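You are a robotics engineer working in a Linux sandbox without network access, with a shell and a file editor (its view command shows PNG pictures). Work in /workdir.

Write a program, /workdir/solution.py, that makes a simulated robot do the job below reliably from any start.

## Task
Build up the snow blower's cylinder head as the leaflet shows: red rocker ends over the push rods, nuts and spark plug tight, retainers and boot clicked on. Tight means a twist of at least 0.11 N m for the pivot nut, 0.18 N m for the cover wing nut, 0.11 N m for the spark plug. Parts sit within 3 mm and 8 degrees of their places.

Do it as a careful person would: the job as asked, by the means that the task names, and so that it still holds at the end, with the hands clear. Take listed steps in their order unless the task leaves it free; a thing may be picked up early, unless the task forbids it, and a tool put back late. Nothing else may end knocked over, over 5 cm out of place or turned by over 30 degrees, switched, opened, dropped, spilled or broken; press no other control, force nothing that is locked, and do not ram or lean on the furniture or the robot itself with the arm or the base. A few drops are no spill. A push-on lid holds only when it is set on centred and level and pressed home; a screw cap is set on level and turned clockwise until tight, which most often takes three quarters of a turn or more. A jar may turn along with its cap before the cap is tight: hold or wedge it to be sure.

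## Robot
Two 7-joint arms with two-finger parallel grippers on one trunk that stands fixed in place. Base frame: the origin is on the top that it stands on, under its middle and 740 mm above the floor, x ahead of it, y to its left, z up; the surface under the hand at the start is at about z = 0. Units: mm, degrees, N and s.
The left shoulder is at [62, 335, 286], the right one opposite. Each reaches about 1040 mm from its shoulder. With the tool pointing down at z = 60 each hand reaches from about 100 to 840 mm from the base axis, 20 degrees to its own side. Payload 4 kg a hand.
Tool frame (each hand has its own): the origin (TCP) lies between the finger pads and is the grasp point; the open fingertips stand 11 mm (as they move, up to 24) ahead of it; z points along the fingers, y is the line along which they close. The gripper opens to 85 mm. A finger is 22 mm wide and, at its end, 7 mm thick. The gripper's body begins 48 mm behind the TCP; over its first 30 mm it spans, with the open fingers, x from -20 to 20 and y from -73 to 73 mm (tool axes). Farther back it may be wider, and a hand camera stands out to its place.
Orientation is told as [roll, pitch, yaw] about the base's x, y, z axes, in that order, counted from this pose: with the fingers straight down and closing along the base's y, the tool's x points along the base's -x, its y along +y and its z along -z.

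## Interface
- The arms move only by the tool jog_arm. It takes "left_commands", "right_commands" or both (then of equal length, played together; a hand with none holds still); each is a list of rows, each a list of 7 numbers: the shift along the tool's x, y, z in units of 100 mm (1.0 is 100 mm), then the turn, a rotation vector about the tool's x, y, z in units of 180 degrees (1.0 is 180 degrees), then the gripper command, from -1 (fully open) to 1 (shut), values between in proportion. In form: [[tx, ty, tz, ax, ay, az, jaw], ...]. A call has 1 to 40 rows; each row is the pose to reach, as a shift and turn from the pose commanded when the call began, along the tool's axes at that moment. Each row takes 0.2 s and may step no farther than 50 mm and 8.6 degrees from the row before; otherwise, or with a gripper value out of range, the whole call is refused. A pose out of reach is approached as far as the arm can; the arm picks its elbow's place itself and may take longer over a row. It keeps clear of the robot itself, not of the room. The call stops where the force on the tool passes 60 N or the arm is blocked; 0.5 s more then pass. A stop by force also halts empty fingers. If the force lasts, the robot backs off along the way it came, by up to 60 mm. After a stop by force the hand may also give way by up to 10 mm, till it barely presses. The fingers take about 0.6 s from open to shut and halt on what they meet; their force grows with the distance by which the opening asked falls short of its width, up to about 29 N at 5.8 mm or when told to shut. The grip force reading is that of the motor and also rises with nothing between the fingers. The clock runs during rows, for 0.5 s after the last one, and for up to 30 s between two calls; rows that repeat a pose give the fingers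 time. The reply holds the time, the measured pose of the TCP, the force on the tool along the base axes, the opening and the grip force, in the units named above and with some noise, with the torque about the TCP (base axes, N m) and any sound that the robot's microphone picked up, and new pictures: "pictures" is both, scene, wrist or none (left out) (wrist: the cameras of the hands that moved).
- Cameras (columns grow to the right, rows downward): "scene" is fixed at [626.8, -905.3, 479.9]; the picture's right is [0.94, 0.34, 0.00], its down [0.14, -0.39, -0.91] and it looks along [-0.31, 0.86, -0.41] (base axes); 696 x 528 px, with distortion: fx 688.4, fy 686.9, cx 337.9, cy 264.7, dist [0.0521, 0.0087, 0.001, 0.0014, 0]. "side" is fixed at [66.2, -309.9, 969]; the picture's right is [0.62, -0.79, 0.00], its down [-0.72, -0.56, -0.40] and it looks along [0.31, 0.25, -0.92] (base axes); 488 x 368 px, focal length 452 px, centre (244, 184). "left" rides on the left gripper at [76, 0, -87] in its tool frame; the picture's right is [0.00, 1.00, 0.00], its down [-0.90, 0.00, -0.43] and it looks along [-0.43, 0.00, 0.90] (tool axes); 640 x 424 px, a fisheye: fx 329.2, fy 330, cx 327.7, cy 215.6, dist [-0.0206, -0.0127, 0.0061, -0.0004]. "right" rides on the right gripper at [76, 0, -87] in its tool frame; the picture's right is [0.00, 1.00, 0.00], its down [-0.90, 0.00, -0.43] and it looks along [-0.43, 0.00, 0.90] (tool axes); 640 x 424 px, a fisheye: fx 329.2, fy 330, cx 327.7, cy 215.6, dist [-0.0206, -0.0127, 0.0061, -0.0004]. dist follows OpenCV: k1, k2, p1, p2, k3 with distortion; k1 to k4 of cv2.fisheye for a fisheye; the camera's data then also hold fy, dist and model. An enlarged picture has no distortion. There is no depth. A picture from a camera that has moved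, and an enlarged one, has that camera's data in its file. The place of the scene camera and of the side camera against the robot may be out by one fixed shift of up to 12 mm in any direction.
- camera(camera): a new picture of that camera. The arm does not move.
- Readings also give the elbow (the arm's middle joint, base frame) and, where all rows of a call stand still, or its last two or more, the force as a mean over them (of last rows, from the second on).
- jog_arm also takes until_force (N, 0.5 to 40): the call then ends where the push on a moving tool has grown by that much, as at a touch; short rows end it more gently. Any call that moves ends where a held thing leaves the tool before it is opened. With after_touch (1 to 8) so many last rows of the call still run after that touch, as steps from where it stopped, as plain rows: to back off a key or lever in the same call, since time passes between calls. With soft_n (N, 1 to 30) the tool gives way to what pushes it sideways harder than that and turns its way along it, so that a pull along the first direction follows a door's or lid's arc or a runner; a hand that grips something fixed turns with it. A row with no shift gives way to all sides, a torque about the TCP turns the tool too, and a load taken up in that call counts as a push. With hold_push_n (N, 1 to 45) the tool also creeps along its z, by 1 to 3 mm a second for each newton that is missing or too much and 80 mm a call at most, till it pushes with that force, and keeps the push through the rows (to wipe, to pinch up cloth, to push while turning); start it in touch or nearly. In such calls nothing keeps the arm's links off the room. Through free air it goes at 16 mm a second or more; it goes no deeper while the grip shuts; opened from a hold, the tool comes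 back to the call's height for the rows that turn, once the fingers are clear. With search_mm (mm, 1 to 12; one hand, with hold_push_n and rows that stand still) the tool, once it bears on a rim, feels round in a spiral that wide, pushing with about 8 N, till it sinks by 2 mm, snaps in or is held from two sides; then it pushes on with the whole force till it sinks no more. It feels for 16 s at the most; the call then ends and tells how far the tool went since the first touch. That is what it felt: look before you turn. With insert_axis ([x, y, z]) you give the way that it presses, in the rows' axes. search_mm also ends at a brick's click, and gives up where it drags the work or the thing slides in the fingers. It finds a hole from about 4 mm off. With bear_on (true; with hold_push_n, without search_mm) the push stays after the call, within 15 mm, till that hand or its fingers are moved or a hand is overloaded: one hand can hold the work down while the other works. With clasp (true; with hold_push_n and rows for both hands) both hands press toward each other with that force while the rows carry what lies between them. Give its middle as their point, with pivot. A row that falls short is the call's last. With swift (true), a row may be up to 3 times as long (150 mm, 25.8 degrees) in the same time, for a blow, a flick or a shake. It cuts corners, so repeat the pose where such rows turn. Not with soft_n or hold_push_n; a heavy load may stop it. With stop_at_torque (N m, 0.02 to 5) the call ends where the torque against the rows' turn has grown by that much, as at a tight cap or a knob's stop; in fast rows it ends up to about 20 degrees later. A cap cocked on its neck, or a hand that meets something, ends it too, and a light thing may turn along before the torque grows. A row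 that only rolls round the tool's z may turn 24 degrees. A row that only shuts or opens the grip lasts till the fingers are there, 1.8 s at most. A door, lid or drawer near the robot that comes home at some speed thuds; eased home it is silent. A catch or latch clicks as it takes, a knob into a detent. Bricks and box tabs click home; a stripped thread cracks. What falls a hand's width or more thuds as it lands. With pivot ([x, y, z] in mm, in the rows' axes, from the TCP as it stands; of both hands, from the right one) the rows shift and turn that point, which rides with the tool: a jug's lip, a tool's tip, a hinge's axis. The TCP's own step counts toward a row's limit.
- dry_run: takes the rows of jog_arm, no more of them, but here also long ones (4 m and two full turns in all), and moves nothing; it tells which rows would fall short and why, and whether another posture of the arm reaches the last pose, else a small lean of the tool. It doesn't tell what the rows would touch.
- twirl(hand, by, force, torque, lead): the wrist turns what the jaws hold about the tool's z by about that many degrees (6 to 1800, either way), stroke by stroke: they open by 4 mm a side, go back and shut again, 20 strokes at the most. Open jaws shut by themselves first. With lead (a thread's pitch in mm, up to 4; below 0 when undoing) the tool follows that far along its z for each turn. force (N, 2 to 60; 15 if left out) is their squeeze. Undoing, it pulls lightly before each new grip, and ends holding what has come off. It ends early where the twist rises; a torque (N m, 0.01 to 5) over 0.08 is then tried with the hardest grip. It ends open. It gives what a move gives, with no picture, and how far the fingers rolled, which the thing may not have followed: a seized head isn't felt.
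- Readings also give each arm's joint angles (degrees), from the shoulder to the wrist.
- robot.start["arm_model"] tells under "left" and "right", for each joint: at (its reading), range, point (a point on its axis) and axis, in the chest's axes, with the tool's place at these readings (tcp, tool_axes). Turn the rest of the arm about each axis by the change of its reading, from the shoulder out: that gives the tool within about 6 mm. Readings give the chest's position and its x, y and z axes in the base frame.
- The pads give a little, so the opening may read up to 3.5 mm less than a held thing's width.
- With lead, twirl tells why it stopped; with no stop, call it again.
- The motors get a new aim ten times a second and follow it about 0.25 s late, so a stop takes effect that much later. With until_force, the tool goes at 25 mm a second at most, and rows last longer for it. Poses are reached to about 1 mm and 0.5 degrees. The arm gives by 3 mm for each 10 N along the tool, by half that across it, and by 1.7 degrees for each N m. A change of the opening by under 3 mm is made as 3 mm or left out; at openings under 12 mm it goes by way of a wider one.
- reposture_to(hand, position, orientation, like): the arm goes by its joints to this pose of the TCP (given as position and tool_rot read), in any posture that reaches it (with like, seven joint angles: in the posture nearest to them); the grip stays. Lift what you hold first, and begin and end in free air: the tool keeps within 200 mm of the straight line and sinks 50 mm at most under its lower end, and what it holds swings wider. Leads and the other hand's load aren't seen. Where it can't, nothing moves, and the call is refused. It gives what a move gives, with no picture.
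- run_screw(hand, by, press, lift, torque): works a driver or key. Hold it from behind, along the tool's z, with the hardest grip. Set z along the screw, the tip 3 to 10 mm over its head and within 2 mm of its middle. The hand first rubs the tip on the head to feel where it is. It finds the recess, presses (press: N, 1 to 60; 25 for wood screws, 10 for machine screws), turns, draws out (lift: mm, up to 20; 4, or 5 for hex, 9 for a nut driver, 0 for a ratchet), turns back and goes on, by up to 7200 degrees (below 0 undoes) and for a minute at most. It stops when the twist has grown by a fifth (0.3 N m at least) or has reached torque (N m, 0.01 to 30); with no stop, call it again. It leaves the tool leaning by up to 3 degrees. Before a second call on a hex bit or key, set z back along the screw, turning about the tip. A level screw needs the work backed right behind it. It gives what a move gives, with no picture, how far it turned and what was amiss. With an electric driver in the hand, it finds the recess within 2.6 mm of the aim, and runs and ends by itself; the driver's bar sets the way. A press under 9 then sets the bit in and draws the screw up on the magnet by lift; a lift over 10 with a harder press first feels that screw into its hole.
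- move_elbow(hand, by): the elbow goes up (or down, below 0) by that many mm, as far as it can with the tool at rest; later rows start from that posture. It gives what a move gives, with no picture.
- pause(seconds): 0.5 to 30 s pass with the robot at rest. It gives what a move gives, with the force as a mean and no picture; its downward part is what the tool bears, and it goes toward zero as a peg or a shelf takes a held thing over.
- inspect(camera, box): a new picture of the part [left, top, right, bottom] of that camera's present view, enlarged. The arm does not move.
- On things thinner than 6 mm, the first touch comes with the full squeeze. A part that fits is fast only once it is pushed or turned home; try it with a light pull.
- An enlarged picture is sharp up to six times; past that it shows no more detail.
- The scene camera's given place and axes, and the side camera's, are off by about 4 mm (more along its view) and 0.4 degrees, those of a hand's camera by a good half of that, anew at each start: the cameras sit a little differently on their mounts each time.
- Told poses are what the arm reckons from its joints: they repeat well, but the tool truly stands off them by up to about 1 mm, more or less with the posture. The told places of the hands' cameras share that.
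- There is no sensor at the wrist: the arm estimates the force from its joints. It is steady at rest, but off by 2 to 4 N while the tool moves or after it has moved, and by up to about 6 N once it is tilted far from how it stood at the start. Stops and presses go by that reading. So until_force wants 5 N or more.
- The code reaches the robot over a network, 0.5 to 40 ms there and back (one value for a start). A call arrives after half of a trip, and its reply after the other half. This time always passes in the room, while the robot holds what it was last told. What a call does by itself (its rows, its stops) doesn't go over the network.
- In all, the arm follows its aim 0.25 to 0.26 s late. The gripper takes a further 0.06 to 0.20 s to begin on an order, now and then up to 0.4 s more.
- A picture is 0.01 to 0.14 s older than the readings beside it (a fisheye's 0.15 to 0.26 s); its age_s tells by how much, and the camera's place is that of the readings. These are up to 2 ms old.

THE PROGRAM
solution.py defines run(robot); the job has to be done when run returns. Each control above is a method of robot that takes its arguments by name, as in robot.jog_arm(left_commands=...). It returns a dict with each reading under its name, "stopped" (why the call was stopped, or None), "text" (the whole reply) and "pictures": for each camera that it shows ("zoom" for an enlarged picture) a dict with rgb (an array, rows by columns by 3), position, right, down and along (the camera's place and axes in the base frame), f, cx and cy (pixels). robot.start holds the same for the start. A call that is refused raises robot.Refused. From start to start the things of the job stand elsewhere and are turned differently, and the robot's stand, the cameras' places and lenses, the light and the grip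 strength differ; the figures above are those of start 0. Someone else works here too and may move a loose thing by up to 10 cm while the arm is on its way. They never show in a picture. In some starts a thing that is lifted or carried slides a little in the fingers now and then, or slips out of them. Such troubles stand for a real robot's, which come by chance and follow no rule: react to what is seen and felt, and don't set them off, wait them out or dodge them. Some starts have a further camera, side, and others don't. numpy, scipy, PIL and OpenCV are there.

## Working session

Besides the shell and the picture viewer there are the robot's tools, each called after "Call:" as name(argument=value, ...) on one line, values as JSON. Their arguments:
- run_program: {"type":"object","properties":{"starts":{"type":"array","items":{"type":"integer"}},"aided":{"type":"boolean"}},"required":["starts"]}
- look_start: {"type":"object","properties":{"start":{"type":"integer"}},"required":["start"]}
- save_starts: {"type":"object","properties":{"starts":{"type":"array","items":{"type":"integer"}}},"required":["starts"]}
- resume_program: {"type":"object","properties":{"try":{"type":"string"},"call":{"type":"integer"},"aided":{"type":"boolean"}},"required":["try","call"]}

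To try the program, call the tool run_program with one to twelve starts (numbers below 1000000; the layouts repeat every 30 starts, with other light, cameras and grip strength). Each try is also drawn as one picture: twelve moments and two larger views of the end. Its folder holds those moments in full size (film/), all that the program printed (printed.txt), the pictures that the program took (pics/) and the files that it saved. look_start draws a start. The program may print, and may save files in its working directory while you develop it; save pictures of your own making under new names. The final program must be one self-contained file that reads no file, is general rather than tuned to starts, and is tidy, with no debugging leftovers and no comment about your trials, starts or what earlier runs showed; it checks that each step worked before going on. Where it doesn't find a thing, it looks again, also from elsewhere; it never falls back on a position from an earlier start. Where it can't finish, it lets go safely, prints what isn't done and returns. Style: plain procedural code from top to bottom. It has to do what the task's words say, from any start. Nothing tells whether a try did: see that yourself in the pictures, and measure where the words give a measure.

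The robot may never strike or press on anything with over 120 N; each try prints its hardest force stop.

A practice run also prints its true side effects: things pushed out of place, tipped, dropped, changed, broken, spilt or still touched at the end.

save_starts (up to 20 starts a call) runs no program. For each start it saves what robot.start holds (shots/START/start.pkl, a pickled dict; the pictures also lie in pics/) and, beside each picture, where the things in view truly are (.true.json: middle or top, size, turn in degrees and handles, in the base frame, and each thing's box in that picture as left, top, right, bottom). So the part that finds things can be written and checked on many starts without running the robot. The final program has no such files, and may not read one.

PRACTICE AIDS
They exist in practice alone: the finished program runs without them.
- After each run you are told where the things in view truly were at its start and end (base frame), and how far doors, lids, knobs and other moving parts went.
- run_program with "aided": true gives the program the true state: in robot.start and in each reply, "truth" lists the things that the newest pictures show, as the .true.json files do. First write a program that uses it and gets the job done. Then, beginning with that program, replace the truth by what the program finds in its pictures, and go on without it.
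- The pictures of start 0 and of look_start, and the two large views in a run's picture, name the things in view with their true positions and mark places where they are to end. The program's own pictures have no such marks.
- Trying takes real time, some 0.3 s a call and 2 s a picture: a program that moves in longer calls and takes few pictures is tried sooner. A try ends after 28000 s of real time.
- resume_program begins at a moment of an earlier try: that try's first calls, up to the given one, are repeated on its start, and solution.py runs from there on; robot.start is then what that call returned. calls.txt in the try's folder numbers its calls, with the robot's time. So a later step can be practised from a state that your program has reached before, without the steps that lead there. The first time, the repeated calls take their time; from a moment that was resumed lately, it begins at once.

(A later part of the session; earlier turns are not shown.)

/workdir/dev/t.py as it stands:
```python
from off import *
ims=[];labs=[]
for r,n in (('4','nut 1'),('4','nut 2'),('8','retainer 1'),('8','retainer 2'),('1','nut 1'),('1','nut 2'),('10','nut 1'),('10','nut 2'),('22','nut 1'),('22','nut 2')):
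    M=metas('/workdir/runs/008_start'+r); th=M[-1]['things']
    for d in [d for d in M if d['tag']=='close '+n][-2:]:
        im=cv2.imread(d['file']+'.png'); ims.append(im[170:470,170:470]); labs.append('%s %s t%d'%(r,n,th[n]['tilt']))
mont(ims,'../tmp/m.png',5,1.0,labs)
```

```bash
cd /workdir; cat src/70_handling.py src/79_run.py; cat dev/full.py dev/rec.py
```

```text
# --------------------------------------------------------------------------------------
# Looking closely, picking up and setting down
# --------------------------------------------------------------------------------------


def fingers_in(view):
    return [(finger_solids(view["gap"], view["gap"]), view["tool"])]


def neighbours(name):
    """The solids that may hide some of this part."""
    middle = things[name]["pose"][:3, 3]
    return [(SHAPES[thing["kind"]]["solids"], thing["pose"]) for other_name, thing in things.items()
            if other_name != name and norm(thing["pose"][:3, 3] - middle) < SHAPES[thing["kind"]]["radius"] + 120]


def close_fit(kind, starts, views, firmness, covers, reach=3.0):
    """The best fit on the edges of close views, as (edge match, pose). The first start is the likeliest."""
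    per_mm = min(view["f"] / norm(starts[0][:3, 3] - eye_of(view)) for view in views)
    poses = [refine(SHAPES[kind], T, views, firmness, [int(mm * per_mm) + 2 for mm in (reach, reach / 2, 0.6)], covers)
             for T in starts]
    fits = [(edge_match(SHAPES[kind], T, views, covers, max(1.0, 0.2 * per_mm)), T) for T in poses]
    return max(fits, key=lambda fit: fit[0] + 0.08 * (fit is fits[0]))


def nut_uprightness(T, view):
    """Above 0 if the view confirms the way up of this pose of a nut, whose underside is countersunk; 0 if it can't tell."""
    facing = unit(eye_of(view) - T[:3, 3]) @ T[:3, 2]
    if abs(facing) < 0.25:
        return 0.0
    rays = np.array([turn(Z * azimuth) @ X for azimuth in np.arange(0, 360, 7.5)])
    centres = level_grid((0, 0), 0.5, 0.125, 6.3 * np.sign(facing))[:9, :9].reshape(-1, 1, 3)
    inner, outer = [sampled(view["smooth"], view, apply(T, centres + rays * radius)).mean(axis=2) for radius in (4.2, 4.65)]
    contrast = np.median(np.abs(np.log((inner + 10) / (outer + 10))), axis=1).max()
    log("ring", round(facing, 2), round(contrast, 3))
    return facing * np.clip(0.036 - contrast, -0.02, 0.02)


def carried_way_up(before, T):
    """The pose T of a retainer with the way up that it had before. One that toppled lies on the face it fell toward."""
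    up = before[:3, 2]
    if abs(up @ T[:3, 2]) < 0.35:
        up = -Z * (up[:2] @ (T - before)[:2, 3])
    return T if up @ T[:3, 2] >= 0 else T @ FLIP


def examine(name):
    """Looks at a loose part from close by and renews its pose."""
    thing = things[name]
    kind, size, middle = thing["kind"], SHAPES[thing["kind"]]["radius"], thing["pose"][:3, 3]
    views, aloft = [], lowest(kind, thing["pose"]) > 18
    for hand in (hand_for(middle), other(hand_for(middle))):
        if len(views) < 2:
            activate(hand)
            views += look_at(hand, middle, max(35, 1.2 * size + 8), 180 + size, 2, [name, "head"] if aloft else [name],
                             thing.setdefault("seen from", []))
    thing["seen from"] = [eye_of(view) for view in views] if thing["failed"] else []
    masks = [unclaimed(view, [name]) for view in views]
    if views and aloft:
        starts = [shifted(thing["pose"], Z * lift) for lift in (0, -4, 4)]
        match, T = close_fit(kind, starts, views, firmness_of((2, 2, 3, 5, 5, 10)), neighbours(name))
        sureness = match + 0.2
    elif views and kind == "rod":
        sureness, T = fitted(kind, thing["pose"], views, masks, neighbours(name))
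    else:
        fits = identify((middle, size / 2 + 8), [kind], views, masks, [name])
        sureness, _, T = fits[0] if fits else (0, None, None)
    log("examine", name, round(sureness, 2), T is None or (T[:3, 3], T[:3, 2]), fit=T is not None and (kind, T, views, ()))
    if sureness < 0.5:
        forget(name, middle)
        raise Trouble("the %s is not where it was seen" % kind)
    for _ in range(3) if kind == "nut" else ():
        uprightness = sum(nut_uprightness(T, view) for view in views)
        T = T if uprightness >= 0 else T @ FLIP
        if abs(uprightness) > 0.004:
            break
        views += look_at(state["hand"], T[:3, 3], 35, 180 + size, 1, [name], [eye_of(view) for view in views])
        T = close_fit(kind, [T], views, firmness_of((1, 1, 0.4, 2, 2, 2)), neighbours(name), 1.5)[1]
    thing["pose"] = carried_way_up(thing["pose"], T) if kind == "retainer" else T


def held_pose(hand):
    return tool_pose(hand) @ state["grip"]


def look_in_hand(hand):
    """Renews the held part's pose in the hand, where it may have slid or swung."""
    kind = things[state["held"][hand]]["kind"]
    if finger_gap(hand) < 2.5:
        raise Trouble("the %s slipped out of the fingers" % kind)
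    view = snap(hand, held_pose(hand)[:3, 3], SHAPES[kind]["radius"] + 14)
    pads = pose(None, (0, 0, fingertip(finger_gap(hand)) - 5))
    starts = [view["tool"] @ pads @ pose(turn(Y * swing), (x, 0, z)) @ inv(pads) @ state["grip"]
              for swing in (0, -12, 12) for x, z in ((0, 0), (0, 4), (0, 8), (-4, 2), (4, 2))]
    match, T = close_fit(kind, starts, [view], firmness_of((1.5, 0.5, 1.5, 1, 4, 2), view["tool"]), fingers_in(view))
    log("in hand", round(match, 2), step_between(state["grip"], inv(view["tool"]) @ T), fit=(kind, T, [view], fingers_in(view)))
    state["grip"] = inv(view["tool"]) @ T


def withdraw(hand):
    """Lifts the hand clear of whatever is on the bench."""
    here, gap = tool_pose(hand), max(state["opening"][hand], finger_gap(hand))
    if here[2, 3] < CRUISE:
        cloud = obstacles([state["held"][hand]], here[:3, 3])
        ways = [straight(here, back, 12) + straight(back, shifted(back, Z * max(1, CRUISE - back[2, 3])), 20)
                for back in (shifted(here, 12 * Z - here[:3, 2] * length) for length in (0, 50, 110))]
        follow(hand, max(ways, key=lambda way: min(min(finger_clearance(T, gap, gap, cloud), palm_clearance(T, cloud), 1)
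                                                   for T in way[1:])))


def pick_up(name, plan):
    hand, thing, grasp = plan["hand"], things[name], plan["grasp"]
    kind, planned = thing["kind"], thing["pose"]
    activate(hand)
    thing["failed"].append(plan["pick"]["way"][-1])
    travel(hand, plan["pick"]["way"][0], opening=plan["pick"]["opening"])
    view = snap(hand, planned[:3, 3], SHAPES[kind]["radius"] + 12)
    covers = fingers_in(view) + neighbours(name)
    match, T = close_fit(kind, [planned], [view], firmness_of((1.5, 1.5, 0.4, 0.5, 0.5, 1)), covers, 2)
    log("standoff", round(match, 2), step_between(planned, T), fit=(kind, T, [view], covers))
    if match < 0.2:
        raise Trouble("the %s is not seen under the hand" % kind)
    thing["pose"] = T
    top, raised, goal = [shifted(A, T[:3, 3] - planned[:3, 3]) for A in plan["pick"]["way"]]
    glide(hand, raised, 15)
    glide(hand, goal, 6, 1, until_force=9)
    if norm(tool_pose(hand)[:3, 3] - goal[:3, 3]) < 2.5:
        state["grip"] = inv(tool_pose(hand)) @ T
        state["grip"][1, 3] *= kind not in ROUND
        set_opening(hand, 0)
        log("gap", finger_gap(hand), grasp["width"])
        if -(9 if kind == "boot" else 4) < finger_gap(hand) - grasp["width"] < 2:
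            state["held"][hand] = name
        if not state["held"][hand] or not glide(hand, raised, 6, until_force=16) and finger_gap(hand) > 2.5:
            state["held"][hand] = None
            set_opening(hand, plan["pick"]["opening"])
    if state["held"][hand]:
        thing["failed"] = []
    if not follow(hand, straight(tool_pose(hand), raised, 6) + straight(raised, top, 15)) or not state["held"][hand]:
        raise Trouble("the %s was not picked up" % kind)


def push(name, hand, way, end):
    """Slides the part along the bench with the fingertips."""
    top, raised, start = way
    activate(hand)
    things[name]["failed"].append(start)
    travel(hand, top, opening=PUSH_GAP)
    glide(hand, raised, 15, 2)
    if not glide(hand, start, 6, 1, until_force=9):
        raise Trouble("the fingers did not get down behind the %s" % things[name]["kind"])
    glide(hand, end, 5, 1, until_force=10)
    direction = unit((end - start)[:3, 3])
    pushed = (tool_pose(hand) - start)[:3, 3] @ direction - 3
    things[name]["pose"] = shifted(things[name]["pose"], direction * max(0, pushed))
    glide(hand, shifted(tool_pose(hand), -5 * direction), 5)
    withdraw(hand)


def hang(hand):
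    """How far the held part may reach below the fingers."""
    form = SHAPES[things[state["held"][hand]]["kind"]]
    return float(max(0, np.linalg.norm(apply(state["grip"], form["corners"]), axis=1).max() - 15))


def rise(hand, by):
    here = tool_pose(hand)
    clear = shifted(here, Z * min(by, 12))
    return follow(hand, straight(here, clear, 6) + straight(clear, shifted(here, Z * by), 25))


def let_go(hand, opening):
    things[state["held"][hand]]["pose"] = held_pose(hand)
    set_opening(hand, opening)
    state["held"][hand] = None


def set_down(hand, place):
    name, goal = state["held"][hand], place["way"][-1]
    kind = things[name]["kind"]
    travel(hand, shifted(goal, Z * 40), hang(hand))
    look_in_hand(hand)
    lean = turn_between((goal @ state["grip"])[:3, 2], place["pose"][:3, 2])
    if 4 < norm(rotvec_of(lean)) < 30 and within_reach(hand, pose(lean @ goal[:3, :3], goal[:3, 3])):
        goal = pose(lean @ goal[:3, :3], goal[:3, 3])
    fingers = apply(goal, finger_hull(finger_gap(hand), place["opening"])["corners"])[:, 2].min()
    goal = shifted(goal, Z * max(lowest(kind, place["pose"]) - lowest(kind, goal @ state["grip"]),
                                 lowest(kind, place["settled"]) + 1.2 - fingers))
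    glide(hand, shifted(goal, Z * 6), 15)
    glide(hand, shifted(goal, -Z * 0.5), 2.5, 1, until_force=6)
    let_go(hand, place["opening"])
    things[name]["pose"] = pose(place["settled"], (*things[name]["pose"][:2, 3], place["settled"][2, 3]))
    rise(hand, 50)


def put_aside(hand):
    """Sets the held part down on an open spot, leaning as it does now."""
    name = state["held"][hand]
    for spot in free_spots(name):
        for yaw in sorted(range(-180, 180, 20), key=abs):
            T = pose(turn(Z * yaw) @ tool_pose(hand)[:3, :3])
            P = T @ state["grip"]
            fingers = apply(T, finger_hull(finger_gap(hand), finger_gap(hand) + 12)["corners"])[:, 2].min()
            T = shifted(T, spot - P[:3, 3] * (1, 1, 0) + Z * max(-lowest(things[name]["kind"], P), 1.3 - fingers))
            entry = within_reach(hand, T) and access(hand, T, finger_gap(hand) + 5, obstacles([name], spot), False)
            if entry:
                P = T @ state["grip"]
                return set_down(hand, {**entry, "pose": P, "settled": shifted(P, Z * (spot[2] - lowest(things[name]["kind"], P)))})
    raise Trouble("there is no room to set the %s down" % things[name]["kind"])


def run(robot):
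    begin(robot)
    done = 0
    try:
        survey_bench()
        search_for(list(COUNTS))
        for kind, place in STEPS:
            trouble = do_step(kind, place)
            if trouble:
                raise Trouble(trouble)
            done += 1
    except (Trouble, robot.Refused) as error:
        print("Not finished: %s. Still to be fitted: %s." % (error, ", ".join(kind for kind, _ in STEPS[done:])))
    try:
        leave()
    except (Trouble, robot.Refused) as error:
        print("The hand could not be drawn back: %s." % error)
    if done == len(STEPS):
        print("The cylinder head is built up.")
_do_step=do_step
def do_step(kind,place):
    i=STEPS.index((kind,place)); DBG['tag']='%d %s'%(i,kind); state['step']=i; checkpoint(i); log('=====STEP',i,kind,'t',state['reading']['clock'],'real',round(time.time()-DBG['t0']))
    return _do_step(kind,place)
_run=run
def run(robot):
    import traceback
    try:
        if 'CP' in globals():
            restore(robot)
            for kind,place in STEPS[state['step']:globals().get('UPTO',14)]:
                t=do_step(kind,place)
                if t: print('FAILED',t); break
            leave()
        else: _run(robot)
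    except Exception: traceback.print_exc(); log(traceback.format_exc())
    print('real',round(time.time()-DBG['t0']),'cpu',round(time.process_time()),'views',DBG['n'],'troubles',sum('TROUBLE' in l for l in open('log.txt')))


# ---- development only
import pickle, time
DBG={'n':0,'t0':time.time(),'tag':''}
_make_view=make_view
def make_view(picture,hand,tool,gap):
    v=_make_view(picture,hand,tool,gap); DBG['n']+=1; v['id']=DBG['n']
    name='v%03d'%DBG['n']; cv2.imwrite(name+'.png',picture['rgb'][:,:,::-1])
    pickle.dump(dict(pic={k:x for k,x in picture.items() if k!='rgb'},hand=hand,tool=tool,gap=gap,tag=DBG['tag'],grip=state.get('grip'),held=dict(state['held']),gain=state.get('gain'),mount=dict(state['mount']),clock=state['reading'].get('clock'),
        things={k:{a:b for a,b in t.items() if a!='views'} for k,t in things.items()},bench=state.get('bench'),truth=state['reading'].get('truth')),open(name+'.pkl','wb'))
    return v
LOG=open('log.txt','w',buffering=1)
def log(*a,fit=None):
    print(*a,file=LOG)
    if fit:
        kind,T,views,covers=fit
        for v in views:
            im=v['rgb'][:,:,::-1].copy(); sh=SHAPES[kind]
            for p in pixels(v,apply(T,sh['points'][outline(sh,T,v,covers)])): cv2.circle(im,tuple(np.round(p*8).astype(int).tolist()),9,(0,255,0),-1,cv2.LINE_AA,3)
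            cv2.imwrite('o%03d.jpg'%v['id'],im)
            d=pickle.load(open('v%03d.pkl'%v['id'],'rb')); d['fit']=(kind,T); pickle.dump(d,open('v%03d.pkl'%v['id'],'wb'))
np.set_printoptions(precision=2,suppress=True,linewidth=220)
_control=control
def control(name,**kw):
    DBG['calls']=DBG.get('calls',0)+1
    if time.time()-DBG['t0']>4500: raise RuntimeError('dev time cap')
    try: r=_control(name,**kw)
    except Exception as e:
        log('#%d'%DBG['calls'],name,'REFUSED',e); raise
    h=kw.get('hand') or kw.get('camera') or ('left' if 'left_commands' in kw else 'right' if 'right_commands' in kw else state['hand'])
    ex=[l for l in r['text'].split('\n') if not l.startswith(('clock','left_','right_','chest ','stops so far','hardest press')) and 'times; it has' not in l and 'joints allow a turn' not in l]
    opt={k:(len(v) if k.endswith('commands') else v) for k,v in kw.items() if k not in('hand','camera','box')}
    if name=='inspect': log('#%d'%DBG['calls'],'inspect -> v%03d'%(DBG['n']+1),DBG['tag'])
    elif h+'_position' in r: log('#%d'%DBG['calls'],name,h,opt,'t',r['clock'],'p',r[h+'_position'],'r',r[h+'_tool_rot'],'F',r[h+'_contact_force'],'T',r[h+'_torque'],'g',r[h+'_finger_gap'],r[h+'_grasp_force'],'q',[round(x) for x in r[h+'_joint angles']],[e.replace('the force on the tool changed by as much as was asked; the commanded pose now lies on the row\'s line, as far along as the tool got','TOUCH') for e in ex] or '')
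    else: log('#%d'%DBG['calls'],name,ex)
    return r
import base64, zlib
def checkpoint(tag):
    S={k:v for k,v in state.items() if k not in('robot','reading','lens')}
    S['lens']={h:{**{k:x for k,x in state['lens'][h].items() if k!='rgb'},'shape':state['lens'][h]['rgb'].shape} for h in HANDS}
    Th={k:{a:b for a,b in t.items() if a!='views'} for k,t in things.items()}
    pickle.dump((S,Th,DBG['calls'],DBG['n']),open('cp_%s.pkl'%tag,'wb')); log('CHECKPOINT',tag,DBG['calls'])
def restore(robot):
    S,Th,DBG['calls'],DBG['n']=pickle.loads(zlib.decompress(base64.b64decode(CP)))
    for h in HANDS: S['lens'][h]['rgb']=np.zeros(S['lens'][h].pop('shape'),np.uint8)
    state.clear(); state.update(S); things.clear(); things.update(Th); state.update(robot=robot,reading=robot.start)
```

```bash
cd /workdir; cat src/75_assembly.py
```

```text
# --------------------------------------------------------------------------------------
# Fitting the parts to the head
# --------------------------------------------------------------------------------------

# Each step of the leaflet: the part's kind, and its middle's place on the head once it is fitted.
STEPS = ([("spring", (x, VALVE_Y, 63.0)) for x in VALVES_X] + [("retainer", (x, VALVE_Y, 78.0)) for x in VALVES_X]
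         + [("rod", (x, ROD_Y, 53.2)) for x in VALVES_X] + [("rocker", (x, 0, 93.4)) for x in VALVES_X]
         + [("nut", (x, 0, 104.4)) for x in VALVES_X]
         + [("plug", (*PLUG_HOLE, 74.1)), ("cover", (*CENTRE_STUD, 91.3)), ("wing nut", (*CENTRE_STUD, 140.3)),
            ("boot", (*PLUG_HOLE, 93.6))])
# How high a part rests over its place before it is screwed or clicked on, and how far it slides to get there.
REST = {"retainer": 2.0, "nut": 5.2, "plug": 5.2, "wing nut": 6.6, "boot": 0.9}
ENTRY = {"spring": 34, "retainer": 10, "rod": 32, "rocker": 23, "nut": 6, "plug": 7, "cover": 30, "wing nut": 7, "boot": 30}
# Where the fingers hold a threaded part: their tips' height on the head, the width held and the opening between strokes.
SPIN_GRIP = {"nut": (104.5, 16.6, 22), "plug": (78.0, 12, 20), "wing nut": (133.1, 16, 48)}
TIGHTEN_GRIP = {**SPIN_GRIP, "plug": (59.5, 20, 31)}
PITCH = {"nut": 1.0, "plug": 1.25, "wing nut": 1.0}
TIGHTEN_STEP = {"nut": 11, "plug": 3, "wing nut": 7}
# The twist is read with much noise, so the last five strokes have to reach both a peak and a sum (N m).
TIGHT = {"nut": (0.14, 0.35), "plug": (0.22, 0.4), "wing nut": (0.26, 0.4)}
# Where the fingertips bear on a part that clicks on, and their opening.
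PRESS_GRIP = {"retainer": (82.0, 9), "boot": (113.6, 0)}


def seats_of(kind, place):
    yaws = {"rocker": (0,), "cover": (0, 180)}.get(kind, range(0, 360, 15))
    return [things["head"]["pose"] @ upright(*place[:2], place[2] + REST.get(kind, 0), yaw) for yaw in yaws]


def look_at_head(hand, place):
    """Renews the head's pose from where the hand stands."""
    view = snap(hand, apply(things["head"]["pose"], (place[0] / 2, place[1] / 2, DECK)), 120)
    covers = fingers_in(view)
    if state["held"][hand]:
        covers.append((SHAPES[things[state["held"][hand]]["kind"]]["solids"], held_pose(hand)))
    match, T = fit_head([things["head"]["pose"]], [view], covers)
    log("head", round(match, 2), step_between(things["head"]["pose"], T), fit=("head", T, [view], covers))
    if match < 0.3:
        state["lost"]["head"] = things["head"]["pose"][:3, 3]
        raise Trouble("the cylinder head is not where it was seen")
    move_head(T)


def aim_for(hand, seat):
    """The tool pose that brings the held part to this pose on the head, turning a round part no more than needed."""
    goal = things["head"]["pose"] @ seat
    if things[state["held"][hand]]["kind"] in ROUND:
        now = held_pose(hand)
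        goal = pose(turn_between(now[:3, 2], goal[:3, 2]) @ now[:3, :3], goal[:3, 3])
    return goal @ inv(state["grip"])


def line_up(hand, seat, opening):
    """Brings the held part from its hovering place to just over where it goes in."""
    name = state["held"][hand]
    look_in_hand(hand)
    look_at_head(hand, seat[:3, 3])
    goal = aim_for(hand, seat)
    room = finger_clearance(goal, max(finger_gap(hand), opening - 12), opening, obstacles([name], goal[:3, 3]))
    log("line up", round(room, 1), round(angle(goal[:3, 2], -Z), 1))
    if room < 0.2 or reach_margin(hand, goal) < -3:
        raise Trouble("the %s has slid too far in the fingers" % things[name]["kind"])
    glide(hand, shifted(goal, Z * (ENTRY[things[name]["kind"]] + 3)), 6, 1)


def lower_in(hand, seat):
    """Lowers the held part to where it rests, feeling for the way in if it lands on a rim. Tells whether it got there."""
    def height():
        return on_head(held_pose(hand))[2, 3] - seat[2, 3]

    glide(hand, shifted(aim_for(hand, seat), -Z * 2.5), 2.5, 1, until_force=7)
    log("landed", round(height(), 2))
    if height() > 1.5:
        follow(hand, [tool_pose(hand)] * 3, hold_push_n=8, search_mm=3)
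        log("searched", round(height(), 2))
    return height() < 2 and finger_gap(hand) > 2.5


def put_on(hand, place, plan):
    """Carries the held part to the head and lets go of it where it rests."""
    name, seat, opening = state["held"][hand], on_head(plan["pose"]), plan["opening"]
    hover = ENTRY[things[name]["kind"]] + 12
    goal = aim = on_head(plan["way"][-1])
    travel(hand, shifted(plan["way"][-1], Z * max(hover, CRUISE + hang(hand) - goal[2, 3])), hang(hand))
    look_at_head(hand, place)
    for _ in range(3):
        if not glide(hand, shifted(things["head"]["pose"] @ aim, Z * hover), 25, 2):
            break
        line_up(hand, seat, opening)
        aim = on_head(aim_for(hand, seat))
        if lower_in(hand, seat):
            let_go(hand, opening)
            things[name]["seat"] = np.array(place)
            rise(hand, 35)
            return
        rise(hand, hover - (on_head(held_pose(hand))[2, 3] - seat[2, 3]))
    raise Trouble("the %s did not go on" % things[name]["kind"])


def fit_on_seat(name, views, covers):
    """The edge match and the pose of a part that should be on or over its seat."""
    thing = things[name]
    T, flipped = on_head(thing["pose"]), thing["pose"][2, 2] < 0
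    T = pose(turn_between(T[:3, 2], -Z if flipped else Z) @ T[:3, :3], (*thing["seat"][:2], max(T[2, 3], thing["seat"][2])))
    spins = (0, -20, 20) if thing["kind"] in ("plug", "wing nut") else (0,)
    starts = [things["head"]["pose"] @ shifted(T, Z * lift) @ upright(0, 0, 0, spin) for lift in (0, 3) for spin in spins]
    return close_fit(thing["kind"], starts, views, firmness_of((0.4, 0.4, 3, 1, 1, 10)), covers, 2.5)


def check_on_seat(hand, name, thorough=False):
    """Looks at a part that was put on the head, from more sides if in doubt. Gives its height over its place."""
    thing = things[name]
    look_at_head(hand, thing["seat"])
    size = SHAPES[thing["kind"]]["radius"] + 16
    views = [snap(hand, thing["pose"][:3, 3], size)]
    covers = fingers_in(views[0]) + neighbours(name)
    match, T = fit_on_seat(name, views, covers)
    if match < 0.3 or thorough:
        log("doubt", round(match, 2), fit=(thing["kind"], T, views, covers))
        rise(hand, 45)
        views, covers = look_at(hand, thing["pose"][:3, 3], size, 170 + size, 2, list(things)), neighbours(name)
        match, T = fit_on_seat(name, views, covers) if views else (match, T)
    off = on_head(T)[:3, 3] - thing["seat"]
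    log("on seat", name, round(match, 2), off, round(angle(T[:3, 2], Z), 1), round(yaw_of(on_head(T))), fit=(thing["kind"], T, views, covers))
    if match < 0.22 or norm(off[:2]) > 2.5:
        thing["doubts"] = thing.get("doubts", 0) + 1
        if thing["doubts"] > (3 if thing.get("started") else 1):
            forget(name, T[:3, 3])
        state["lost"]["head"] = things["head"]["pose"][:3, 3]
        raise Trouble("the %s is not on its seat" % thing["kind"])
    thing["pose"] = T
    return off[2]


def turning_range(hand, name, tips, narrow, wide):
    """The TCP's point for fingertips at this height over the part, and the highest and lowest free wrist angle there."""
    point = apply(things["head"]["pose"], (*things[name]["seat"][:2], tips + fingertip(narrow)))
    cloud = obstacles([name], point, 300)
    near = cloud[np.linalg.norm(cloud - point, axis=1) < 130]
    runs = [[]]
    for roll in range(148, -149, -4):
        T = rolled(hand, point, -Z, roll)
        if within_reach(hand, T) and palm_clearance(T, cloud) > 6 and finger_clearance(T, narrow, wide, near) > 1.2:
            runs[-1].append(roll)
        else:
            runs.append([])
    now = roll_of(hand, tool_pose(hand))
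    run = max(runs, key=lambda run: len(run) and len(run) + 3 - abs(now - np.mean(run)) / 90)
    if not run:
        raise Trouble("the %s hand has no room at the %s" % (hand, things[name]["kind"]))
    return point, run[0], run[-1]


def roll_by(hand, degrees, pace, **stop):
    """Rolls the wrist clockwise about the axis that it was last told, which a gripped part may have pulled it off."""
    turns = np.linspace(0, degrees, int(np.ceil(abs(degrees) / pace)) + 1).tolist()
    rows = [[0, 0, 0, 0, 0, angle_so_far / 180, jaw_of(hand)] for angle_so_far in turns + turns[-1:]]
    control("jog_arm", **{hand + "_commands": rows}, **stop)


def roll_to(hand, point, roll):
    """Rolls the wrist to this angle where it stands, and ends over the point."""
    roll_by(hand, roll_of(hand, tool_pose(hand)) - roll, ROLL_STEP)
    if norm(tool_pose(hand)[:3, 3] - point) > 1.1 or angle(tool_pose(hand)[:3, 2], -Z) > 1:
        glide(hand, rolled(hand, point, -Z, roll), rest=1)


def reach_down(hand, point, roll, opening, high, low):
    """Brings the open fingers round a part on the head."""
    here = tool_pose(hand)
    if (norm(here[:3, 3] - point) < 3 and angle(here[:3, 2], -Z) < 2 and low - 4 < roll_of(hand, here) < high + 4
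            and abs(state["opening"][hand] - opening) < 1):
        return
    if here[2, 3] < point[2] + 22:
        rise(hand, point[2] + 24 - here[2, 3])
    T = rolled(hand, point, -Z, roll)
    travel(hand, shifted(T, Z * max(24, min(60, tool_pose(hand)[2, 3] - point[2]))), opening=opening)
    glide(hand, shifted(T, Z * 12), 15)
    glide(hand, T, 5, 1, until_force=9)
    if norm(tool_pose(hand)[:3, 3] - point) > 2.5:
        raise Trouble("the fingers did not get down beside the part")


def stroke(hand, point, start, by, opening, pace, **stop):
    """Grips, turns clockwise and lets go. Gives the twist at the end, and how far the hand turned."""
    roll_to(hand, point, start)
    state["opening"][hand] = 0
    roll_by(hand, by, pace, **stop)
    loaded, turned, gap = state["reading"][hand + "_torque"][2], start - roll_of(hand, tool_pose(hand)), finger_gap(hand)
    set_opening(hand, opening)
    log("stroke", round(start), round(by), round(turned), gap, round(loaded - state["reading"][hand + "_torque"][2], 2))
    if gap < 2.5:
        raise Trouble("there is nothing between the fingers")
    return loaded - state["reading"][hand + "_torque"][2], turned


def square_on(hand, name, point, high, phase, period):
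    """The highest wrist angle at which the fingers stand square to the part's wings or flats."""
    roll = roll_of(hand, pose(turn(Z * (yaw_of(things[name]["pose"]) + phase)) @ DOWN, point))
    return high - (high - roll) % period


def note_turn(name, degrees):
    thing = things[name]
    thing["pose"] = pose(turn(-Z * degrees) @ thing["pose"][:3, :3],
                         thing["pose"][:3, 3] - Z * PITCH[thing["kind"]] * degrees / 360)


def spin(hand, name, degrees):
    """Runs the part down its thread by quick strokes. Tells whether the twist stopped them."""
    kind = things[name]["kind"]
    tips, width, opening = SPIN_GRIP[kind]
    point, high, low = turning_range(hand, name, tips, width, opening)
    log("range", high, low)
    winged = kind == "wing nut"
    reach_down(hand, point, square_on(hand, name, point, high, 0, 180) if winged else high, opening, high, low)
    while degrees > 0:
        start = square_on(hand, name, point, high, 0, 180) if winged else high
        by = min(start - low, 270)
        if by < 20:
            raise Trouble("the %s hand cannot turn the %s" % (hand, kind))
        turned = stroke(hand, point, start, by, opening, ROLL_STEP, **{"stop_at_torque": 0.3} if winged else {})[1]
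        note_turn(name, turned)
        if turned < by - 8:
            return True
        degrees -= by
    return False


def tighten(hand, name, twists):
    """Turns on by short, slow strokes and notes their twists. Tells whether these rose far enough."""
    kind = things[name]["kind"]
    tips, width, opening = TIGHTEN_GRIP[kind]
    point, high, low = turning_range(hand, name, tips, width, opening)
    roll = {"plug": square_on(hand, name, point, high, 30, 60), "wing nut": square_on(hand, name, point, high, 0, 180),
            "nut": high}[kind]
    log("range", high, low, roll)
    reach_down(hand, point, roll, opening, high, low)
    for _ in range(9):
        twist, turned = stroke(hand, point, roll, TIGHTEN_STEP[kind], opening, 2)
        twists.append(twist)
        if max(twists[-5:]) > TIGHT[kind][0] and sum(twists[-5:]) > TIGHT[kind][1]:
            return True
        roll -= TIGHTEN_STEP[kind]
        note_turn(name, turned)
        if roll - TIGHTEN_STEP[kind] < low - 4:
            break
    return False


def screw_on(hand, name):
    kind = things[name]["kind"]
    height, stopped, twists = check_on_seat(hand, name), False, []
    if not things[name].get("started"):
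        if kind == "nut" and height < 2 and check_on_seat(hand, name, True) < 2:
            del things[name]["seat"]
            raise Trouble("the nut has slid down its stud without taking the thread")
        things[name]["started"], height = True, REST[kind]
    idle_rounds = 0
    while height > 0.4 and idle_rounds < (1 if height < 1.5 else 3):
        stopped = spin(hand, name, min(height / PITCH[kind] * 360, 720))
        before, height = height, check_on_seat(hand, name)
        idle_rounds += height > before - 0.3
    if height > 1.5:
        raise Trouble("the %s does not go down its thread" % kind)
    for _ in range(4):
        if not stopped:
            spin(hand, name, 300 if kind == "plug" else 160)
            check_on_seat(hand, name)
        if tighten(hand, name, twists):
            return
        stopped = sum(twists[-5:]) > TIGHT[kind][1] / 2
    raise Trouble("the %s does not get tight" % kind)


def click_on(hand, name):
    """Presses the part home. A retainer that bottoms out without a click lies upside down, which its looks don't tell."""
    kind = things[name]["kind"]
    check_on_seat(hand, name)
    top, gap = PRESS_GRIP[kind]
    point, high, low = turning_range(hand, name, top, gap, gap)
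    T = rolled(hand, point, -Z, np.clip(roll_of(hand, tool_pose(hand)), min(low + 8, high), max(high - 8, low)))
    travel(hand, shifted(T, Z * 30), opening=gap)
    set_opening(hand, gap)
    glide(hand, shifted(T, Z * 6), 12, 1)
    for depth in (6, 8.5, 11):
        if not state["clicked"]:
            glide(hand, shifted(T, -Z * depth), 1.5, 2)
            log("press", depth, tool_force(hand), state["clicked"])
    rise(hand, 32)
    set_opening(hand, 36)
    check_on_seat(hand, name)
    if not state["clicked"]:
        if kind == "retainer":
            del things[name]["seat"]
            things[name]["pose"] = things[name]["pose"] @ FLIP
        raise Trouble("the %s did not click on" % kind)


def fasten(name):
    """Screws or clicks the part on, if it is of that kind, and checks it."""
    hand, kind, middle = state["hand"], things[name]["kind"], things[name]["pose"][:3, 3]
    if norm(tool_pose(hand)[:3, 3] - middle) > SHAPES[kind]["radius"] + 65:
        hand = hand_for(middle)
        activate(hand)
        point, high, low = turning_range(hand, name, middle[2] + SHAPES[kind]["radius"] + 25, 30, 30)
        travel(hand, rolled(hand, point, -Z, (high + low) / 2), opening=30)
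    if kind in PITCH:
        screw_on(hand, name)
    elif kind in PRESS_GRIP:
        click_on(hand, name)
    elif check_on_seat(hand, name) > 2.2 and check_on_seat(hand, name, True) > 2.2:
        del things[name]["seat"]
        raise Trouble("the %s is not down on its seat" % kind)


def next_move(kind, place):
    """A loose part of this kind and the plan for its next move toward the place. With no plan, it has been pushed instead."""
    if not loose_parts([kind]):
        search_for([kind])
    names = sorted(loose_parts([kind]), key=lambda name: (len(things[name]["failed"]), name != state.get("last")))
    names = [name for name in names if lowest(kind, things[name]["pose"]) > 18] or names
    if not names:
        raise Trouble("no %s was found" % kind)
    for name in names:
        examine(name)
        plan = plan_move(name, seats_of(kind, place), [state["hand"], other(state["hand"])])
        log("PLAN", name, plan and (plan["hand"], plan["moves"], plan["grasp"]["pose"][:3].ravel(), round(plan["pick"]["room"], 1), round(plan["place"]["room"], 1)))
        if plan:
            state["last"] = name
            return name, plan
    for name in names:
        shove = plan_push(name, HANDS)
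        log("PUSH", name, shove and (shove[0], shove[1][-1][:3].ravel(), shove[2][:3, 3]))
        if shove:
            push(name, *shove)
            return name, None
        things[name]["failed"] = []
    raise Trouble("there is no way to grasp the %s" % kind)


def fit_part(kind, place):
    """Brings a part of this kind to its place, by way of the bench if it has to be turned, and fastens it there."""
    for _ in range(8):
        for name, thing in things.items():
            if "seat" in thing and norm(thing["seat"] - place) < 0.1:
                return fasten(name)
        name, plan = next_move(kind, place)
        if plan:
            pick_up(name, plan)
            if plan["place"]["seated"]:
                state["clicked"] = False
                put_on(plan["hand"], place, plan["place"])
            else:
                set_down(plan["hand"], plan["place"])
    raise Trouble("the %s could not be turned the right way" % kind)


def recover():
    """Gets the working hand empty and clear after a step went wrong, and finds the head again if it was moved."""
    hand = state["hand"]
    follow(hand, [tool_pose(hand)] * 3)
    if state["held"][hand] and finger_gap(hand) < 2.5:
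        forget(state["held"][hand], tool_pose(hand)[:3, 3])
        state["held"][hand] = None
    withdraw(hand)
    if "head" in state["lost"] and state["held"][hand]:
        find_head_again(hand)
    if state["held"][hand]:
        put_aside(hand)
    if "head" in state["lost"]:
        find_head_again(hand)
    search_for(list(state["lost"]))


def do_step(kind, place):
    """Tries a step of the leaflet until it has worked. Gives what stood in the way, if it never did."""
    trouble = None
    for _ in range(8):
        try:
            if trouble:
                recover()
            return fit_part(kind, place)
        except (Trouble, state["robot"].Refused) as error:
            trouble = str(error)
            log("TROUBLE", trouble)
    return trouble


def leave():
    """Sets down what is held and raises the hand."""
    hand = state["hand"]
    withdraw(hand)
    if state["held"][hand] and finger_gap(hand) > 2.5:
        put_aside(hand)
    travel(hand, ready_pose(hand))
```

```bash
cd /workdir; cat tmp/f.sh tmp/sub.py tmp/ctx.py tmp/t.py; cat dev/allmock.sh; for s in 61 67 68; do echo == $s; n=$(grep -n -m1 -E "no free way|out of reach" runs/023_start$s/log.txt | cut -d: -f1); sed -n "$((n-9)),$((n+4))p" runs/023_start$s/log.txt | sed -e "s/'F'.*'g'//" -e 's/ F \[.*\] T \[[^]]*\]//' | cut -c1-260; done
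```

```text
f () 
{ 
    awk -v p="$2" '{print} $0~p{n++; if(n>='${4:-1}') exit}' runs/023_start$1/log.txt | grep -v "inspect ->" | tail -$3 | sed -E "s/ T \[[^]]*\]//; s/jog_arm //; s/_commands//" | cut -c1-${5:-420};
    echo
}
def sub(p,a,b):
    p='/workdir/src/'+p if '/' not in p else p
    s=open(p).read(); assert s.count(a)==1,(p,s.count(a),a); open(p,'w').write(s.replace(a,b,1))
def between(p,a,b,new):
    p='/workdir/src/'+p if '/' not in p else p
    s=open(p).read(); i=s.index(a); j=s.index(b,i) if b else len(s); open(p,'w').write(s[:i]+new+s[j:])
import sys; sys.path.insert(0,'/workdir/dev')
from off import *
def ctx(run,*ns):
    r='/workdir/runs/'+run; d=pickle.load(open('%s/v%03d.pkl'%(r,ns[0]),'rb'))
    things.clear(); things.update(d['things']); state.update(mount=d['mount'],gain=d['gain'],bench=d['bench'],held=d['held'],grip=d['grip'],lost={})
    return [loadview('%s/v%03d'%(r,n)) for n in ns]
import sys; sys.path.insert(0,'/workdir/dev')
from mock import *
w,i=int(sys.argv[1]),int(sys.argv[2]); load('worlds/%d'%w)
for k,p in STEPS[:i]:
    n=max(loose_parts([k]),key=lambda n:things[n]['pose'][0,3]); things[n].update(seat=np.array(p),pose=things['head']['pose']@pose(None,p))
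t=time.time(); print(do_step(*STEPS[i]),time.time()-t)
for a in LOGS[:int(sys.argv[3])]: print(*a)
#!/bin/bash
cd /workdir/dev; export OMP_NUM_THREADS=1
for k in ${@:-$(seq 0 29)}; do echo worlds/$k; done | xargs -P2 -n1 python3 mock.py 2>&1 | sed -E 's/ (spr|ret|rod|roc|nut|plu|cov|win|boo) ([rl])1 / \2 /g; s/ (spr|ret|rod|roc|nut|plu|cov|win|boo) ([rl])1 / \2 /g' | cut -c1-330 > ../tmp/all.txt; sort -n ../tmp/all.txt
== 61
#287 jog_arm right {'right_commands': 4, 'until_force': 6} t 474.8 p [301.7, -419.4, 19.8] r [0.3, 54.8, 100.5] g 71.6 30.5 q [68, 69, 38, 141, 49, 13, -172] 
#288 jog_arm right {'right_commands': 1} t 475.7 p [301.7, -419.5, 19.8] r [0.3, 54.8, 100.5] g 83.5 0.0 q [68, 69, 38, 141, 49, 13, -172] 
#289 jog_arm right {'right_commands': 4} t 477.0 p [301.8, -419.1, 69.9] r [0.3, 54.6, 100.5] g 83.5 0.0 q [71, 60, 45, 144, 38, 17, -154] 
#290 jog_arm right {'right_commands': 2} t 478.2 p [304.1, -417.0, 73.6] r [-0.2, 51.9, 98.6] g 83.5 0.1 q [68, 56, 45, 143, 38, 18, -152] 
straighten right [  68.   55.   46.  144.   39.   17. -151.]
#291 reposture_to right {'position': [304.1, -417.0, 73.6], 'like': [36.63778454655258, 46.586714999000634, 0.0, 142.25428144194788, 68.97312137401872, 48.23489331237353, 169.33942108951842], 'orientation': [-0.20000000000000664, 51.900000000000006, 98.6]} t 4
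#292 jog_arm right {'right_commands': 14} t 498.4 p [334.5, -405.0, 120.7] r [-0.1, 14.4, 40.1] g 83.5 0.0 q [-53, 47, -76, 122, 52, 73, 168] 
#293 jog_arm right {'right_commands': 1} t 499.1 p [334.4, -405.0, 120.7] r [-0.1, 14.4, 40.1] g 83.5 0.1 q [-53, 47, -76, 122, 52, 73, 168] 
#294 inspect -> v095 7 rocker
SHUNNED there is no free way for the right hand [ 318.17 -430.39  125.95]
TROUBLE there is no free way for the right hand
#295 jog_arm right {'right_commands': 3} t 516.8 p [334.4, -405.0, 120.7] r [-0.1, 14.4, 40.1] g 83.5 0.1 q [-53, 47, -76, 122, 52, 73, 168] 
#296 jog_arm right {'right_commands': 4} t 518.2 p [334.3, -405.6, 184.8] r [-0.1, 14.2, 40.1] g 83.5 0.0 q [-58, 51, -94, 117, 50, 90, 165] 
SHUNNED there is no free way for the right hand [ 333.82 -405.1   120.21]
== 67
#838 inspect -> v172 13 boot
standoff 0.84 [ 0.21  0.45 -0.48  0.06  0.5   0.14]
#839 jog_arm right {'right_commands': 3} t 1529.8 p [533.6, -403.0, 52.0] r [0.2, -45.1, -8.0] g 31.7 0.0 q [1, 46, 14, 142, -170, 53, -12] 
#840 jog_arm right {'right_commands': 4, 'until_force': 9} t 1531.2 p [533.0, -402.5, 38.7] r [-0.4, -44.8, -7.0] g 31.7 0.0 q [0, 48, 13, 142, -171, 55, -11] 
#841 jog_arm right {'right_commands': 1} t 1532.3 p [533.0, -402.5, 38.7] r [-0.4, -44.8, -7.0] g 14.1 21.7 q [0, 48, 13, 142, -171, 55, -11] 
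gap 14.1 20
#842 jog_arm right {'right_commands': 3, 'until_force': 16} t 1533.4 p [532.8, -403.2, 52.0] r [0.2, -45.0, -7.5] g 14.1 21.9 q [0, 46, 13, 142, -169, 53, -12] 
#843 jog_arm right {'right_commands': 4} t 1534.7 p [533.0, -402.6, 84.2] r [-0.3, -44.9, -7.6] g 14.1 21.8 q [4, 39, 17, 142, -167, 46, -15] 
#844 jog_arm right {'right_commands': 25} t 1543.3 p [536.9, -400.7, 219.4] r [39.4, 14.3, -132.2] g 14.1 22.0 q [50, 18, 58, 130, -176, -2, -140] 
#845 jog_arm right {'right_commands': 25} t 1546.4 p [539.8, -401.3, 219.8] r [32.6, 26.8, -161.5] g 14.1 22.2 q [58, 26, 66, 125, -176, -10, -174] ['right hand out of reach, approached as far as the arm can: row 13 (row 13: joint 5, 7 at its end (1 is at the 
TROUBLE the right hand was stopped on its way
#846 jog_arm right {'right_commands': 3} t 1547.5 p [539.7, -401.3, 219.7] r [32.6, 26.8, -161.5] g 14.1 21.8 q [58, 26, 66, 125, -176, -10, -174] 
#847 jog_arm right {'right_commands': 6} t 1548.6 p [542.2, -402.6, 209.6] r [32.1, 26.5, -161.2] g 14.1 22.2 q [55, 26, 63, 125, -176, -8, -174] ['right hand out of reach, approached as far as the arm can: row 2 (row 2: joint 5, 7 at its end (1 is at the shou
TROUBLE the right hand was stopped on its way
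== 68
#161 jog_arm right {'right_commands': 3} t 299.1 p [347.8, -398.8, 30.3] r [0.3, 54.9, -134.8] g 21.1 33.2 q [-96, 68, -39, 137, -58, 14, 175] 
#162 jog_arm right {'right_commands': 4, 'until_force': 6} t 300.5 p [347.9, -398.3, 24.2] r [0.3, 54.9, -134.8] g 21.1 32.7 q [-97, 71, -41, 137, -53, 12, 171] 
#163 jog_arm right {'right_commands': 1} t 301.6 p [347.9, -398.2, 24.2] r [0.3, 54.9, -134.8] g 34.3 0.0 q [-97, 71, -41, 137, -53, 12, 171] 
#164 jog_arm right {'right_commands': 5} t 303.1 p [347.1, -398.3, 73.6] r [0.3, 54.8, -134.8] g 34.3 0.1 q [-100, 63, -47, 139, -41, 15, 152] 
straighten right [-100.   63.  -47.  139.  -41.   15.  152.]
#165 reposture_to right {'position': [347.1, -398.3, 73.6], 'like': [-66.39910726644372, 48.89084773078258, 0.0, 139.90382843711652, -74.9843430652292, 52.055883300922815, -169.37681569125874], 'orientation': [0.30000000000000676, 54.800000000000004, -134.7999
#166 jog_arm right {'right_commands': 25} t 325.8 p [375.1, -397.2, 99.3] r [-0.1, 0.2, -40.3] g 34.3 0.0 q [31, 31, 59, 128, -41, 43, -163] 
#167 jog_arm right {'right_commands': 1} t 326.9 p [375.1, -397.2, 99.2] r [-0.1, 0.2, -40.3] g 85.3 0.0 q [31, 31, 59, 128, -41, 43, -163] 
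#168 inspect -> v050 2 retainer
SHUNNED there is no free way for the right hand [ 362.69 -384.7   101.18]
TROUBLE there is no free way for the right hand
#169 jog_arm right {'right_commands': 3} t 345.1 p [375.1, -397.2, 99.3] r [-0.1, 0.2, -40.3] g 85.3 0.1 q [31, 31, 59, 128, -41, 43, -163] 
#170 jog_arm right {'right_commands': 5} t 346.7 p [374.6, -397.4, 184.7] r [0.0, 0.1, -40.3] g 85.3 0.0 q [49, 32, 88, 121, -36, 64, -163] 
SHUNNED there is no free way for the right hand [ 374.92 -397.14   99.46]
```

```bash
cd /workdir; cat dev/mock.py; ls dev dev/worlds | head -80
```

```text
"""kinematic mock: perfect arm and vision; checks flow, planning and model collisions"""
import sys,glob,pickle,os,time,traceback; sys.path.insert(0,'/workdir/tmp')
for _f in sorted(glob.glob('/workdir/src/*.py')): exec(compile(open(_f).read(),_f,'exec'))
np.set_printoptions(precision=2,suppress=True,linewidth=200)
LOGS=[]
def log(*a,fit=None): LOGS.append(a)
S0=pickle.load(open('/workdir/shots/0/start.pkl','rb'))
def jac(h,q):
    T,ax,pt=joint_chain(h,q); return T,np.c_[np.radians(np.cross(ax,T[:3,3]-pt)),ax].T,pt
def ik(h,q,G,n=2):
    q=q.copy()
    for _ in range(n):
        T,J,_=jac(h,q); e=step_between(T,G); e/=max(1,norm(e[:3])/60,norm(e[3:])/15); W=np.r_[.2,.2,.2,1,1,1]; J=J*W[:,None]
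        q+=J.T@np.linalg.solve(J@J.T+1e-4*np.eye(6),e*W)
    return q
LIM=np.array(S0['arm_model']['left']['range'])
class Mock:
    class Refused(Exception): pass
    def __init__(s,T):
        state['arm model']=S0['arm_model']; state['reading']={'chest position':S0['chest position']}; s.q={}; s.worst=-999; s.unwinds=0
        for h in HANDS:
            o=T[h][:3,3]-shoulder(h); s.q[h]=ik(h,np.array([np.degrees(np.arctan2(o[1],o[0]))*(1 if h=='right' else -1),3,0,100,0,77,0.]),T[h],20)
        s.T=T; s.gap={h:OPEN for h in HANDS}; s.t=0; s.width=10; s.pics=0; s.start=s.read()
    def read(s):
        r={'stopped':None,'text':getattr(s,'text','heard: snap'),'clock':s.t,'pictures':{},'arm_model':S0['arm_model'],'chest position':S0['chest position']}
        for h in HANDS:
            T=s.T[h]; r.update({h+'_position':T[:3,3].copy(),h+'_tool_rot':Rotation.from_matrix(T[:3,:3]@DOWN).as_euler('xyz',degrees=True),h+'_finger_gap':s.gap[h],h+'_contact_force':[0,0,0],
              h+'_torque':[0,0,0.3*(s.gap[h]==s.width)],h+'_elbow':joint_chain(h,s.q[h])[2][3],h+'_joint angles':s.q[h].copy()})
        return r
    def bad(s,k,v):
        k+=' '+'<'.join(f.name for f in traceback.extract_stack()[::-1] if 'src' in f.filename and f.name not in('control','follow','fit_part','do_step'))[:46]
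        BAD[k]=max(BAD.get(k,0),round(v))
        if TRACE: print(k,round(v),s.q[state['hand']].round(),s.T[state['hand']][:3,3],s.T[state['hand']][:3,2],round(roll_of(state['hand'],s.T[state['hand']])),round(reach_margin(state['hand'],s.T[state['hand']])),arm_line(state['hand'],s.T[state['hand']][:3,3],s.T[state['hand']][:3,2])[0],joint_chain(state['hand'],s.q[state['hand']])[2][3])
    def check(s,h):
        q=s.q[h]; bad=np.flatnonzero((q<LIM[:,0]-1)|(q>LIM[:,1]+1))
        if len(bad): s.bad('limit %s q%d'%(h,bad[0]+1),abs(q[bad[0]]))
        if 'bench' in state:
            b=apply(inv(state['bench']),joint_chain(h,q)[2][3])[1]; s.worst=max(s.worst,b)
            if b>BACK_WALL-48: s.bad('wall '+h,b)
    def jog_arm(s,left_commands=None,right_commands=None,**k):
        h,rows=('left',left_commands) if left_commands else ('right',right_commands); T0=s.T[h]; prev=np.eye(4); assert 0<len(rows)<=40,len(rows)
        for r in rows:
            D=pose(turn(np.array(r[3:6])*180),np.array(r[:3])*100); d=inv(prev)@D; rv=rotvec_of(d); prev=D
            if norm(d[:3,3])>50 or (norm(rv)>8.6 and (norm(rv[:2])>.05 or norm(d[:3,3])>.05 and norm(rv)>8.6 and STRICT or norm(rv)>24.001)): LOGS.append(('BAD ROW',d[:3,3],rv,traceback.format_stack()[-5][:150]))
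            if norm(d[:3,3])>.01 or norm(rv)>.01:
                if norm(d[:3,3])<.05 and norm(rv[:2])<.05: s.q[h]=s.q[h]+np.r_[np.zeros(6),rv[2]*(-1 if h=='right' else 1)]*0.6
                s.q[h]=ik(h,s.q[h],T0@D); s.check(h)
        s.T[h]=T0@prev; g=(1-rows[-1][6])/2*OPEN; s.gap[h]=s.width if g==0 else g; s.t+=0.5+0.2*len(rows)
        return s.read()
    def move_elbow(s,hand,by):
        q=s.q[hand]; z0=joint_chain(hand,q)[2][3][2]
        for i in range(120):
            T,J,pt=jac(hand,q); n=np.linalg.svd(J)[2][-1]; n=n/np.abs(n).max()*2
            c=max([ik(hand,q+k*n,s.T[hand],1) for k in(1,-1)],key=lambda c:joint_chain(hand,c)[2][3][2]); z=joint_chain(hand,c)[2][3][2]
            if z<pt[3][2]+.02 or pt[3][2]>z0+by or (np.abs(c)>173).any(): break
            q=c; s.t+=.1
        s.q[hand]=q; s.t+=.5; s.check(hand); return s.read()
    def reposture_to(s,hand,position,orientation,like):
        s.T[hand]=pose(Rotation.from_euler('xyz',orientation,degrees=True).as_matrix()@DOWN,position); q=ik(hand,np.array(like,float),s.T[hand],20); s.t+=np.abs(q-s.q[hand]).max()/20; assert norm(q-like)<25,(q,like); s.q[hand]=q; s.unwinds+=1; return s.read()
STRICT=True; BAD={}; TRACE=os.environ.get('TRACE')
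import warnings; warnings.simplefilter('ignore')
def snap(hand,target,radius): R.pics+=1; return dict(gap=finger_gap(hand),tool=tool_pose(hand),pose=tool_pose(hand)@CAMERA,hand=hand,f=1000)
def close_fit(kind,starts,*a): return 0.6,starts[0]
def identify(site,kinds,views,masks,but=(),**k): return [(0.8,kinds[0],things[but[0]]['pose'])] if views else []
def fitted(kind,T,*a): return 0.8,T
def refine(form,T,*a,**k): return T
def edge_match(*a,**k): return 0.6
def unclaimed(*a): return None
def nut_uprightness(*a): return .02
_note=note_turn
def fit_on_seat(name,*a): return .6,things[name]['pose']
def search_for(k): pass
def fit_head(g,*a): return .6,g[0]
_click=click_on
def click_on(hand,name):
    t=things[name]; wrong=t.pop('wrong',0); R.text='' if wrong else 'heard: snap'; state['clicked']=False
    try: _click(hand,name)
    finally: R.text='heard: snap'

_pick=pick_up
def pick_up(name,plan): R.width=plan['grasp']['width']; _pick(name,plan)
def load(f):
    S,Th=pickle.load(open(f,'rb'))[:2]
    global R
    R=Mock({'right':rolled('right',np.array([330.,-300,330]),-Z,0),'left':rolled('left',shoulder('left')+330*turn(Z*-50)@X+40*Z,-Z,0)}); begin(R)
    things.update(Th); state['bench']=S['bench']
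    for t in things.values():
        if t['kind'] in COUNTS: t['failed']=[]
        if t['kind']=='retainer':
            if t['pose'][2,2]<0: t['pose']=t['pose']@FLIP
            if t['pose'][2,3]<12: t['wrong']=1
    activate('right')
def play(f,steps=range(14),verbose=False):
    load(f); line=''
    for i in steps:
        kind,place=STEPS[i]; LOGS.clear(); t0=time.time()
        tr=do_step(kind,place)
        line+=' %s %s%s'%(kind[:3],'>'.join(a[2][0][0]+'%d'%a[2][1] if a[2] else 'NONE' for a in [(b[0],b[1],b[2] and b[0]=='PUSH' and (b[2][0].upper(),0) or b[2]) for b in LOGS if b[0] in('PLAN','PUSH')]).replace('NONE>'*7,'')[:40],''.join('[%d]'%(a[1]-a[2]) for a in [a for a in LOGS if a[0]=='range'][-1:]))
        if time.time()-t0>15: line+='(%ds)'%(time.time()-t0)
        for a in {str(a) for a in LOGS if a[0] in('TROUBLE','BAD ROW')}: line+=' !!'+a[10:60] if 'click' not in a else '~'
        if verbose:
            for a in LOGS: print(*a)
        if tr and not loose_parts([kind]): print(f,line,[str(a)[:150] for a in LOGS[:8]]); return
        if tr:
            n=loose_parts([kind])[0]; things[n].update(seat=np.array(place),pose=things['head']['pose']@pose(None,place)); state['held']={h:None for h in HANDS}
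    leave(); print(f.split('/')[-1],line,'t',round(R.t),'pics',R.pics,'unw',R.unwinds,'elbow',round(R.worst),{k[:30]:v for k,v in BAD.items() if v>186},flush=True); BAD.clear()
if __name__=='__main__':
    for f in sys.argv[1:]:
        try: play(f)
        except Exception: print(f); traceback.print_exc()
dev:
allmock.sh
cal.pkl
close0.pkl
close1.pkl
collect.py
data.py
dims.py
e1.py
e2.py
e3.py
fit0.py
full.py
lib0.py
m_head.py
m_head2.py
mk.sh
mock.py
off.py
rec.py
survey.py
t.py
t_cal.py
t_cal2.py
t_close.py
t_col.py
t_head.py
t_look.py
t_nut.py
t_plan.py
t_ret.py
t_ret2.py
t_route.py
t_why.py
t_zone.py
truth.pkl
truthdata.py
util.py
worlds
x1.py
x2.py
x3.py
x4.py
x5.py
x6.py
x7.py
x8.py

dev/worlds:
0
1
10
11
12
13
14
15
16
17
18
19
2
20
21
22
23
24
25
26
27
28
29
3
4
5
6
7
8
9
```

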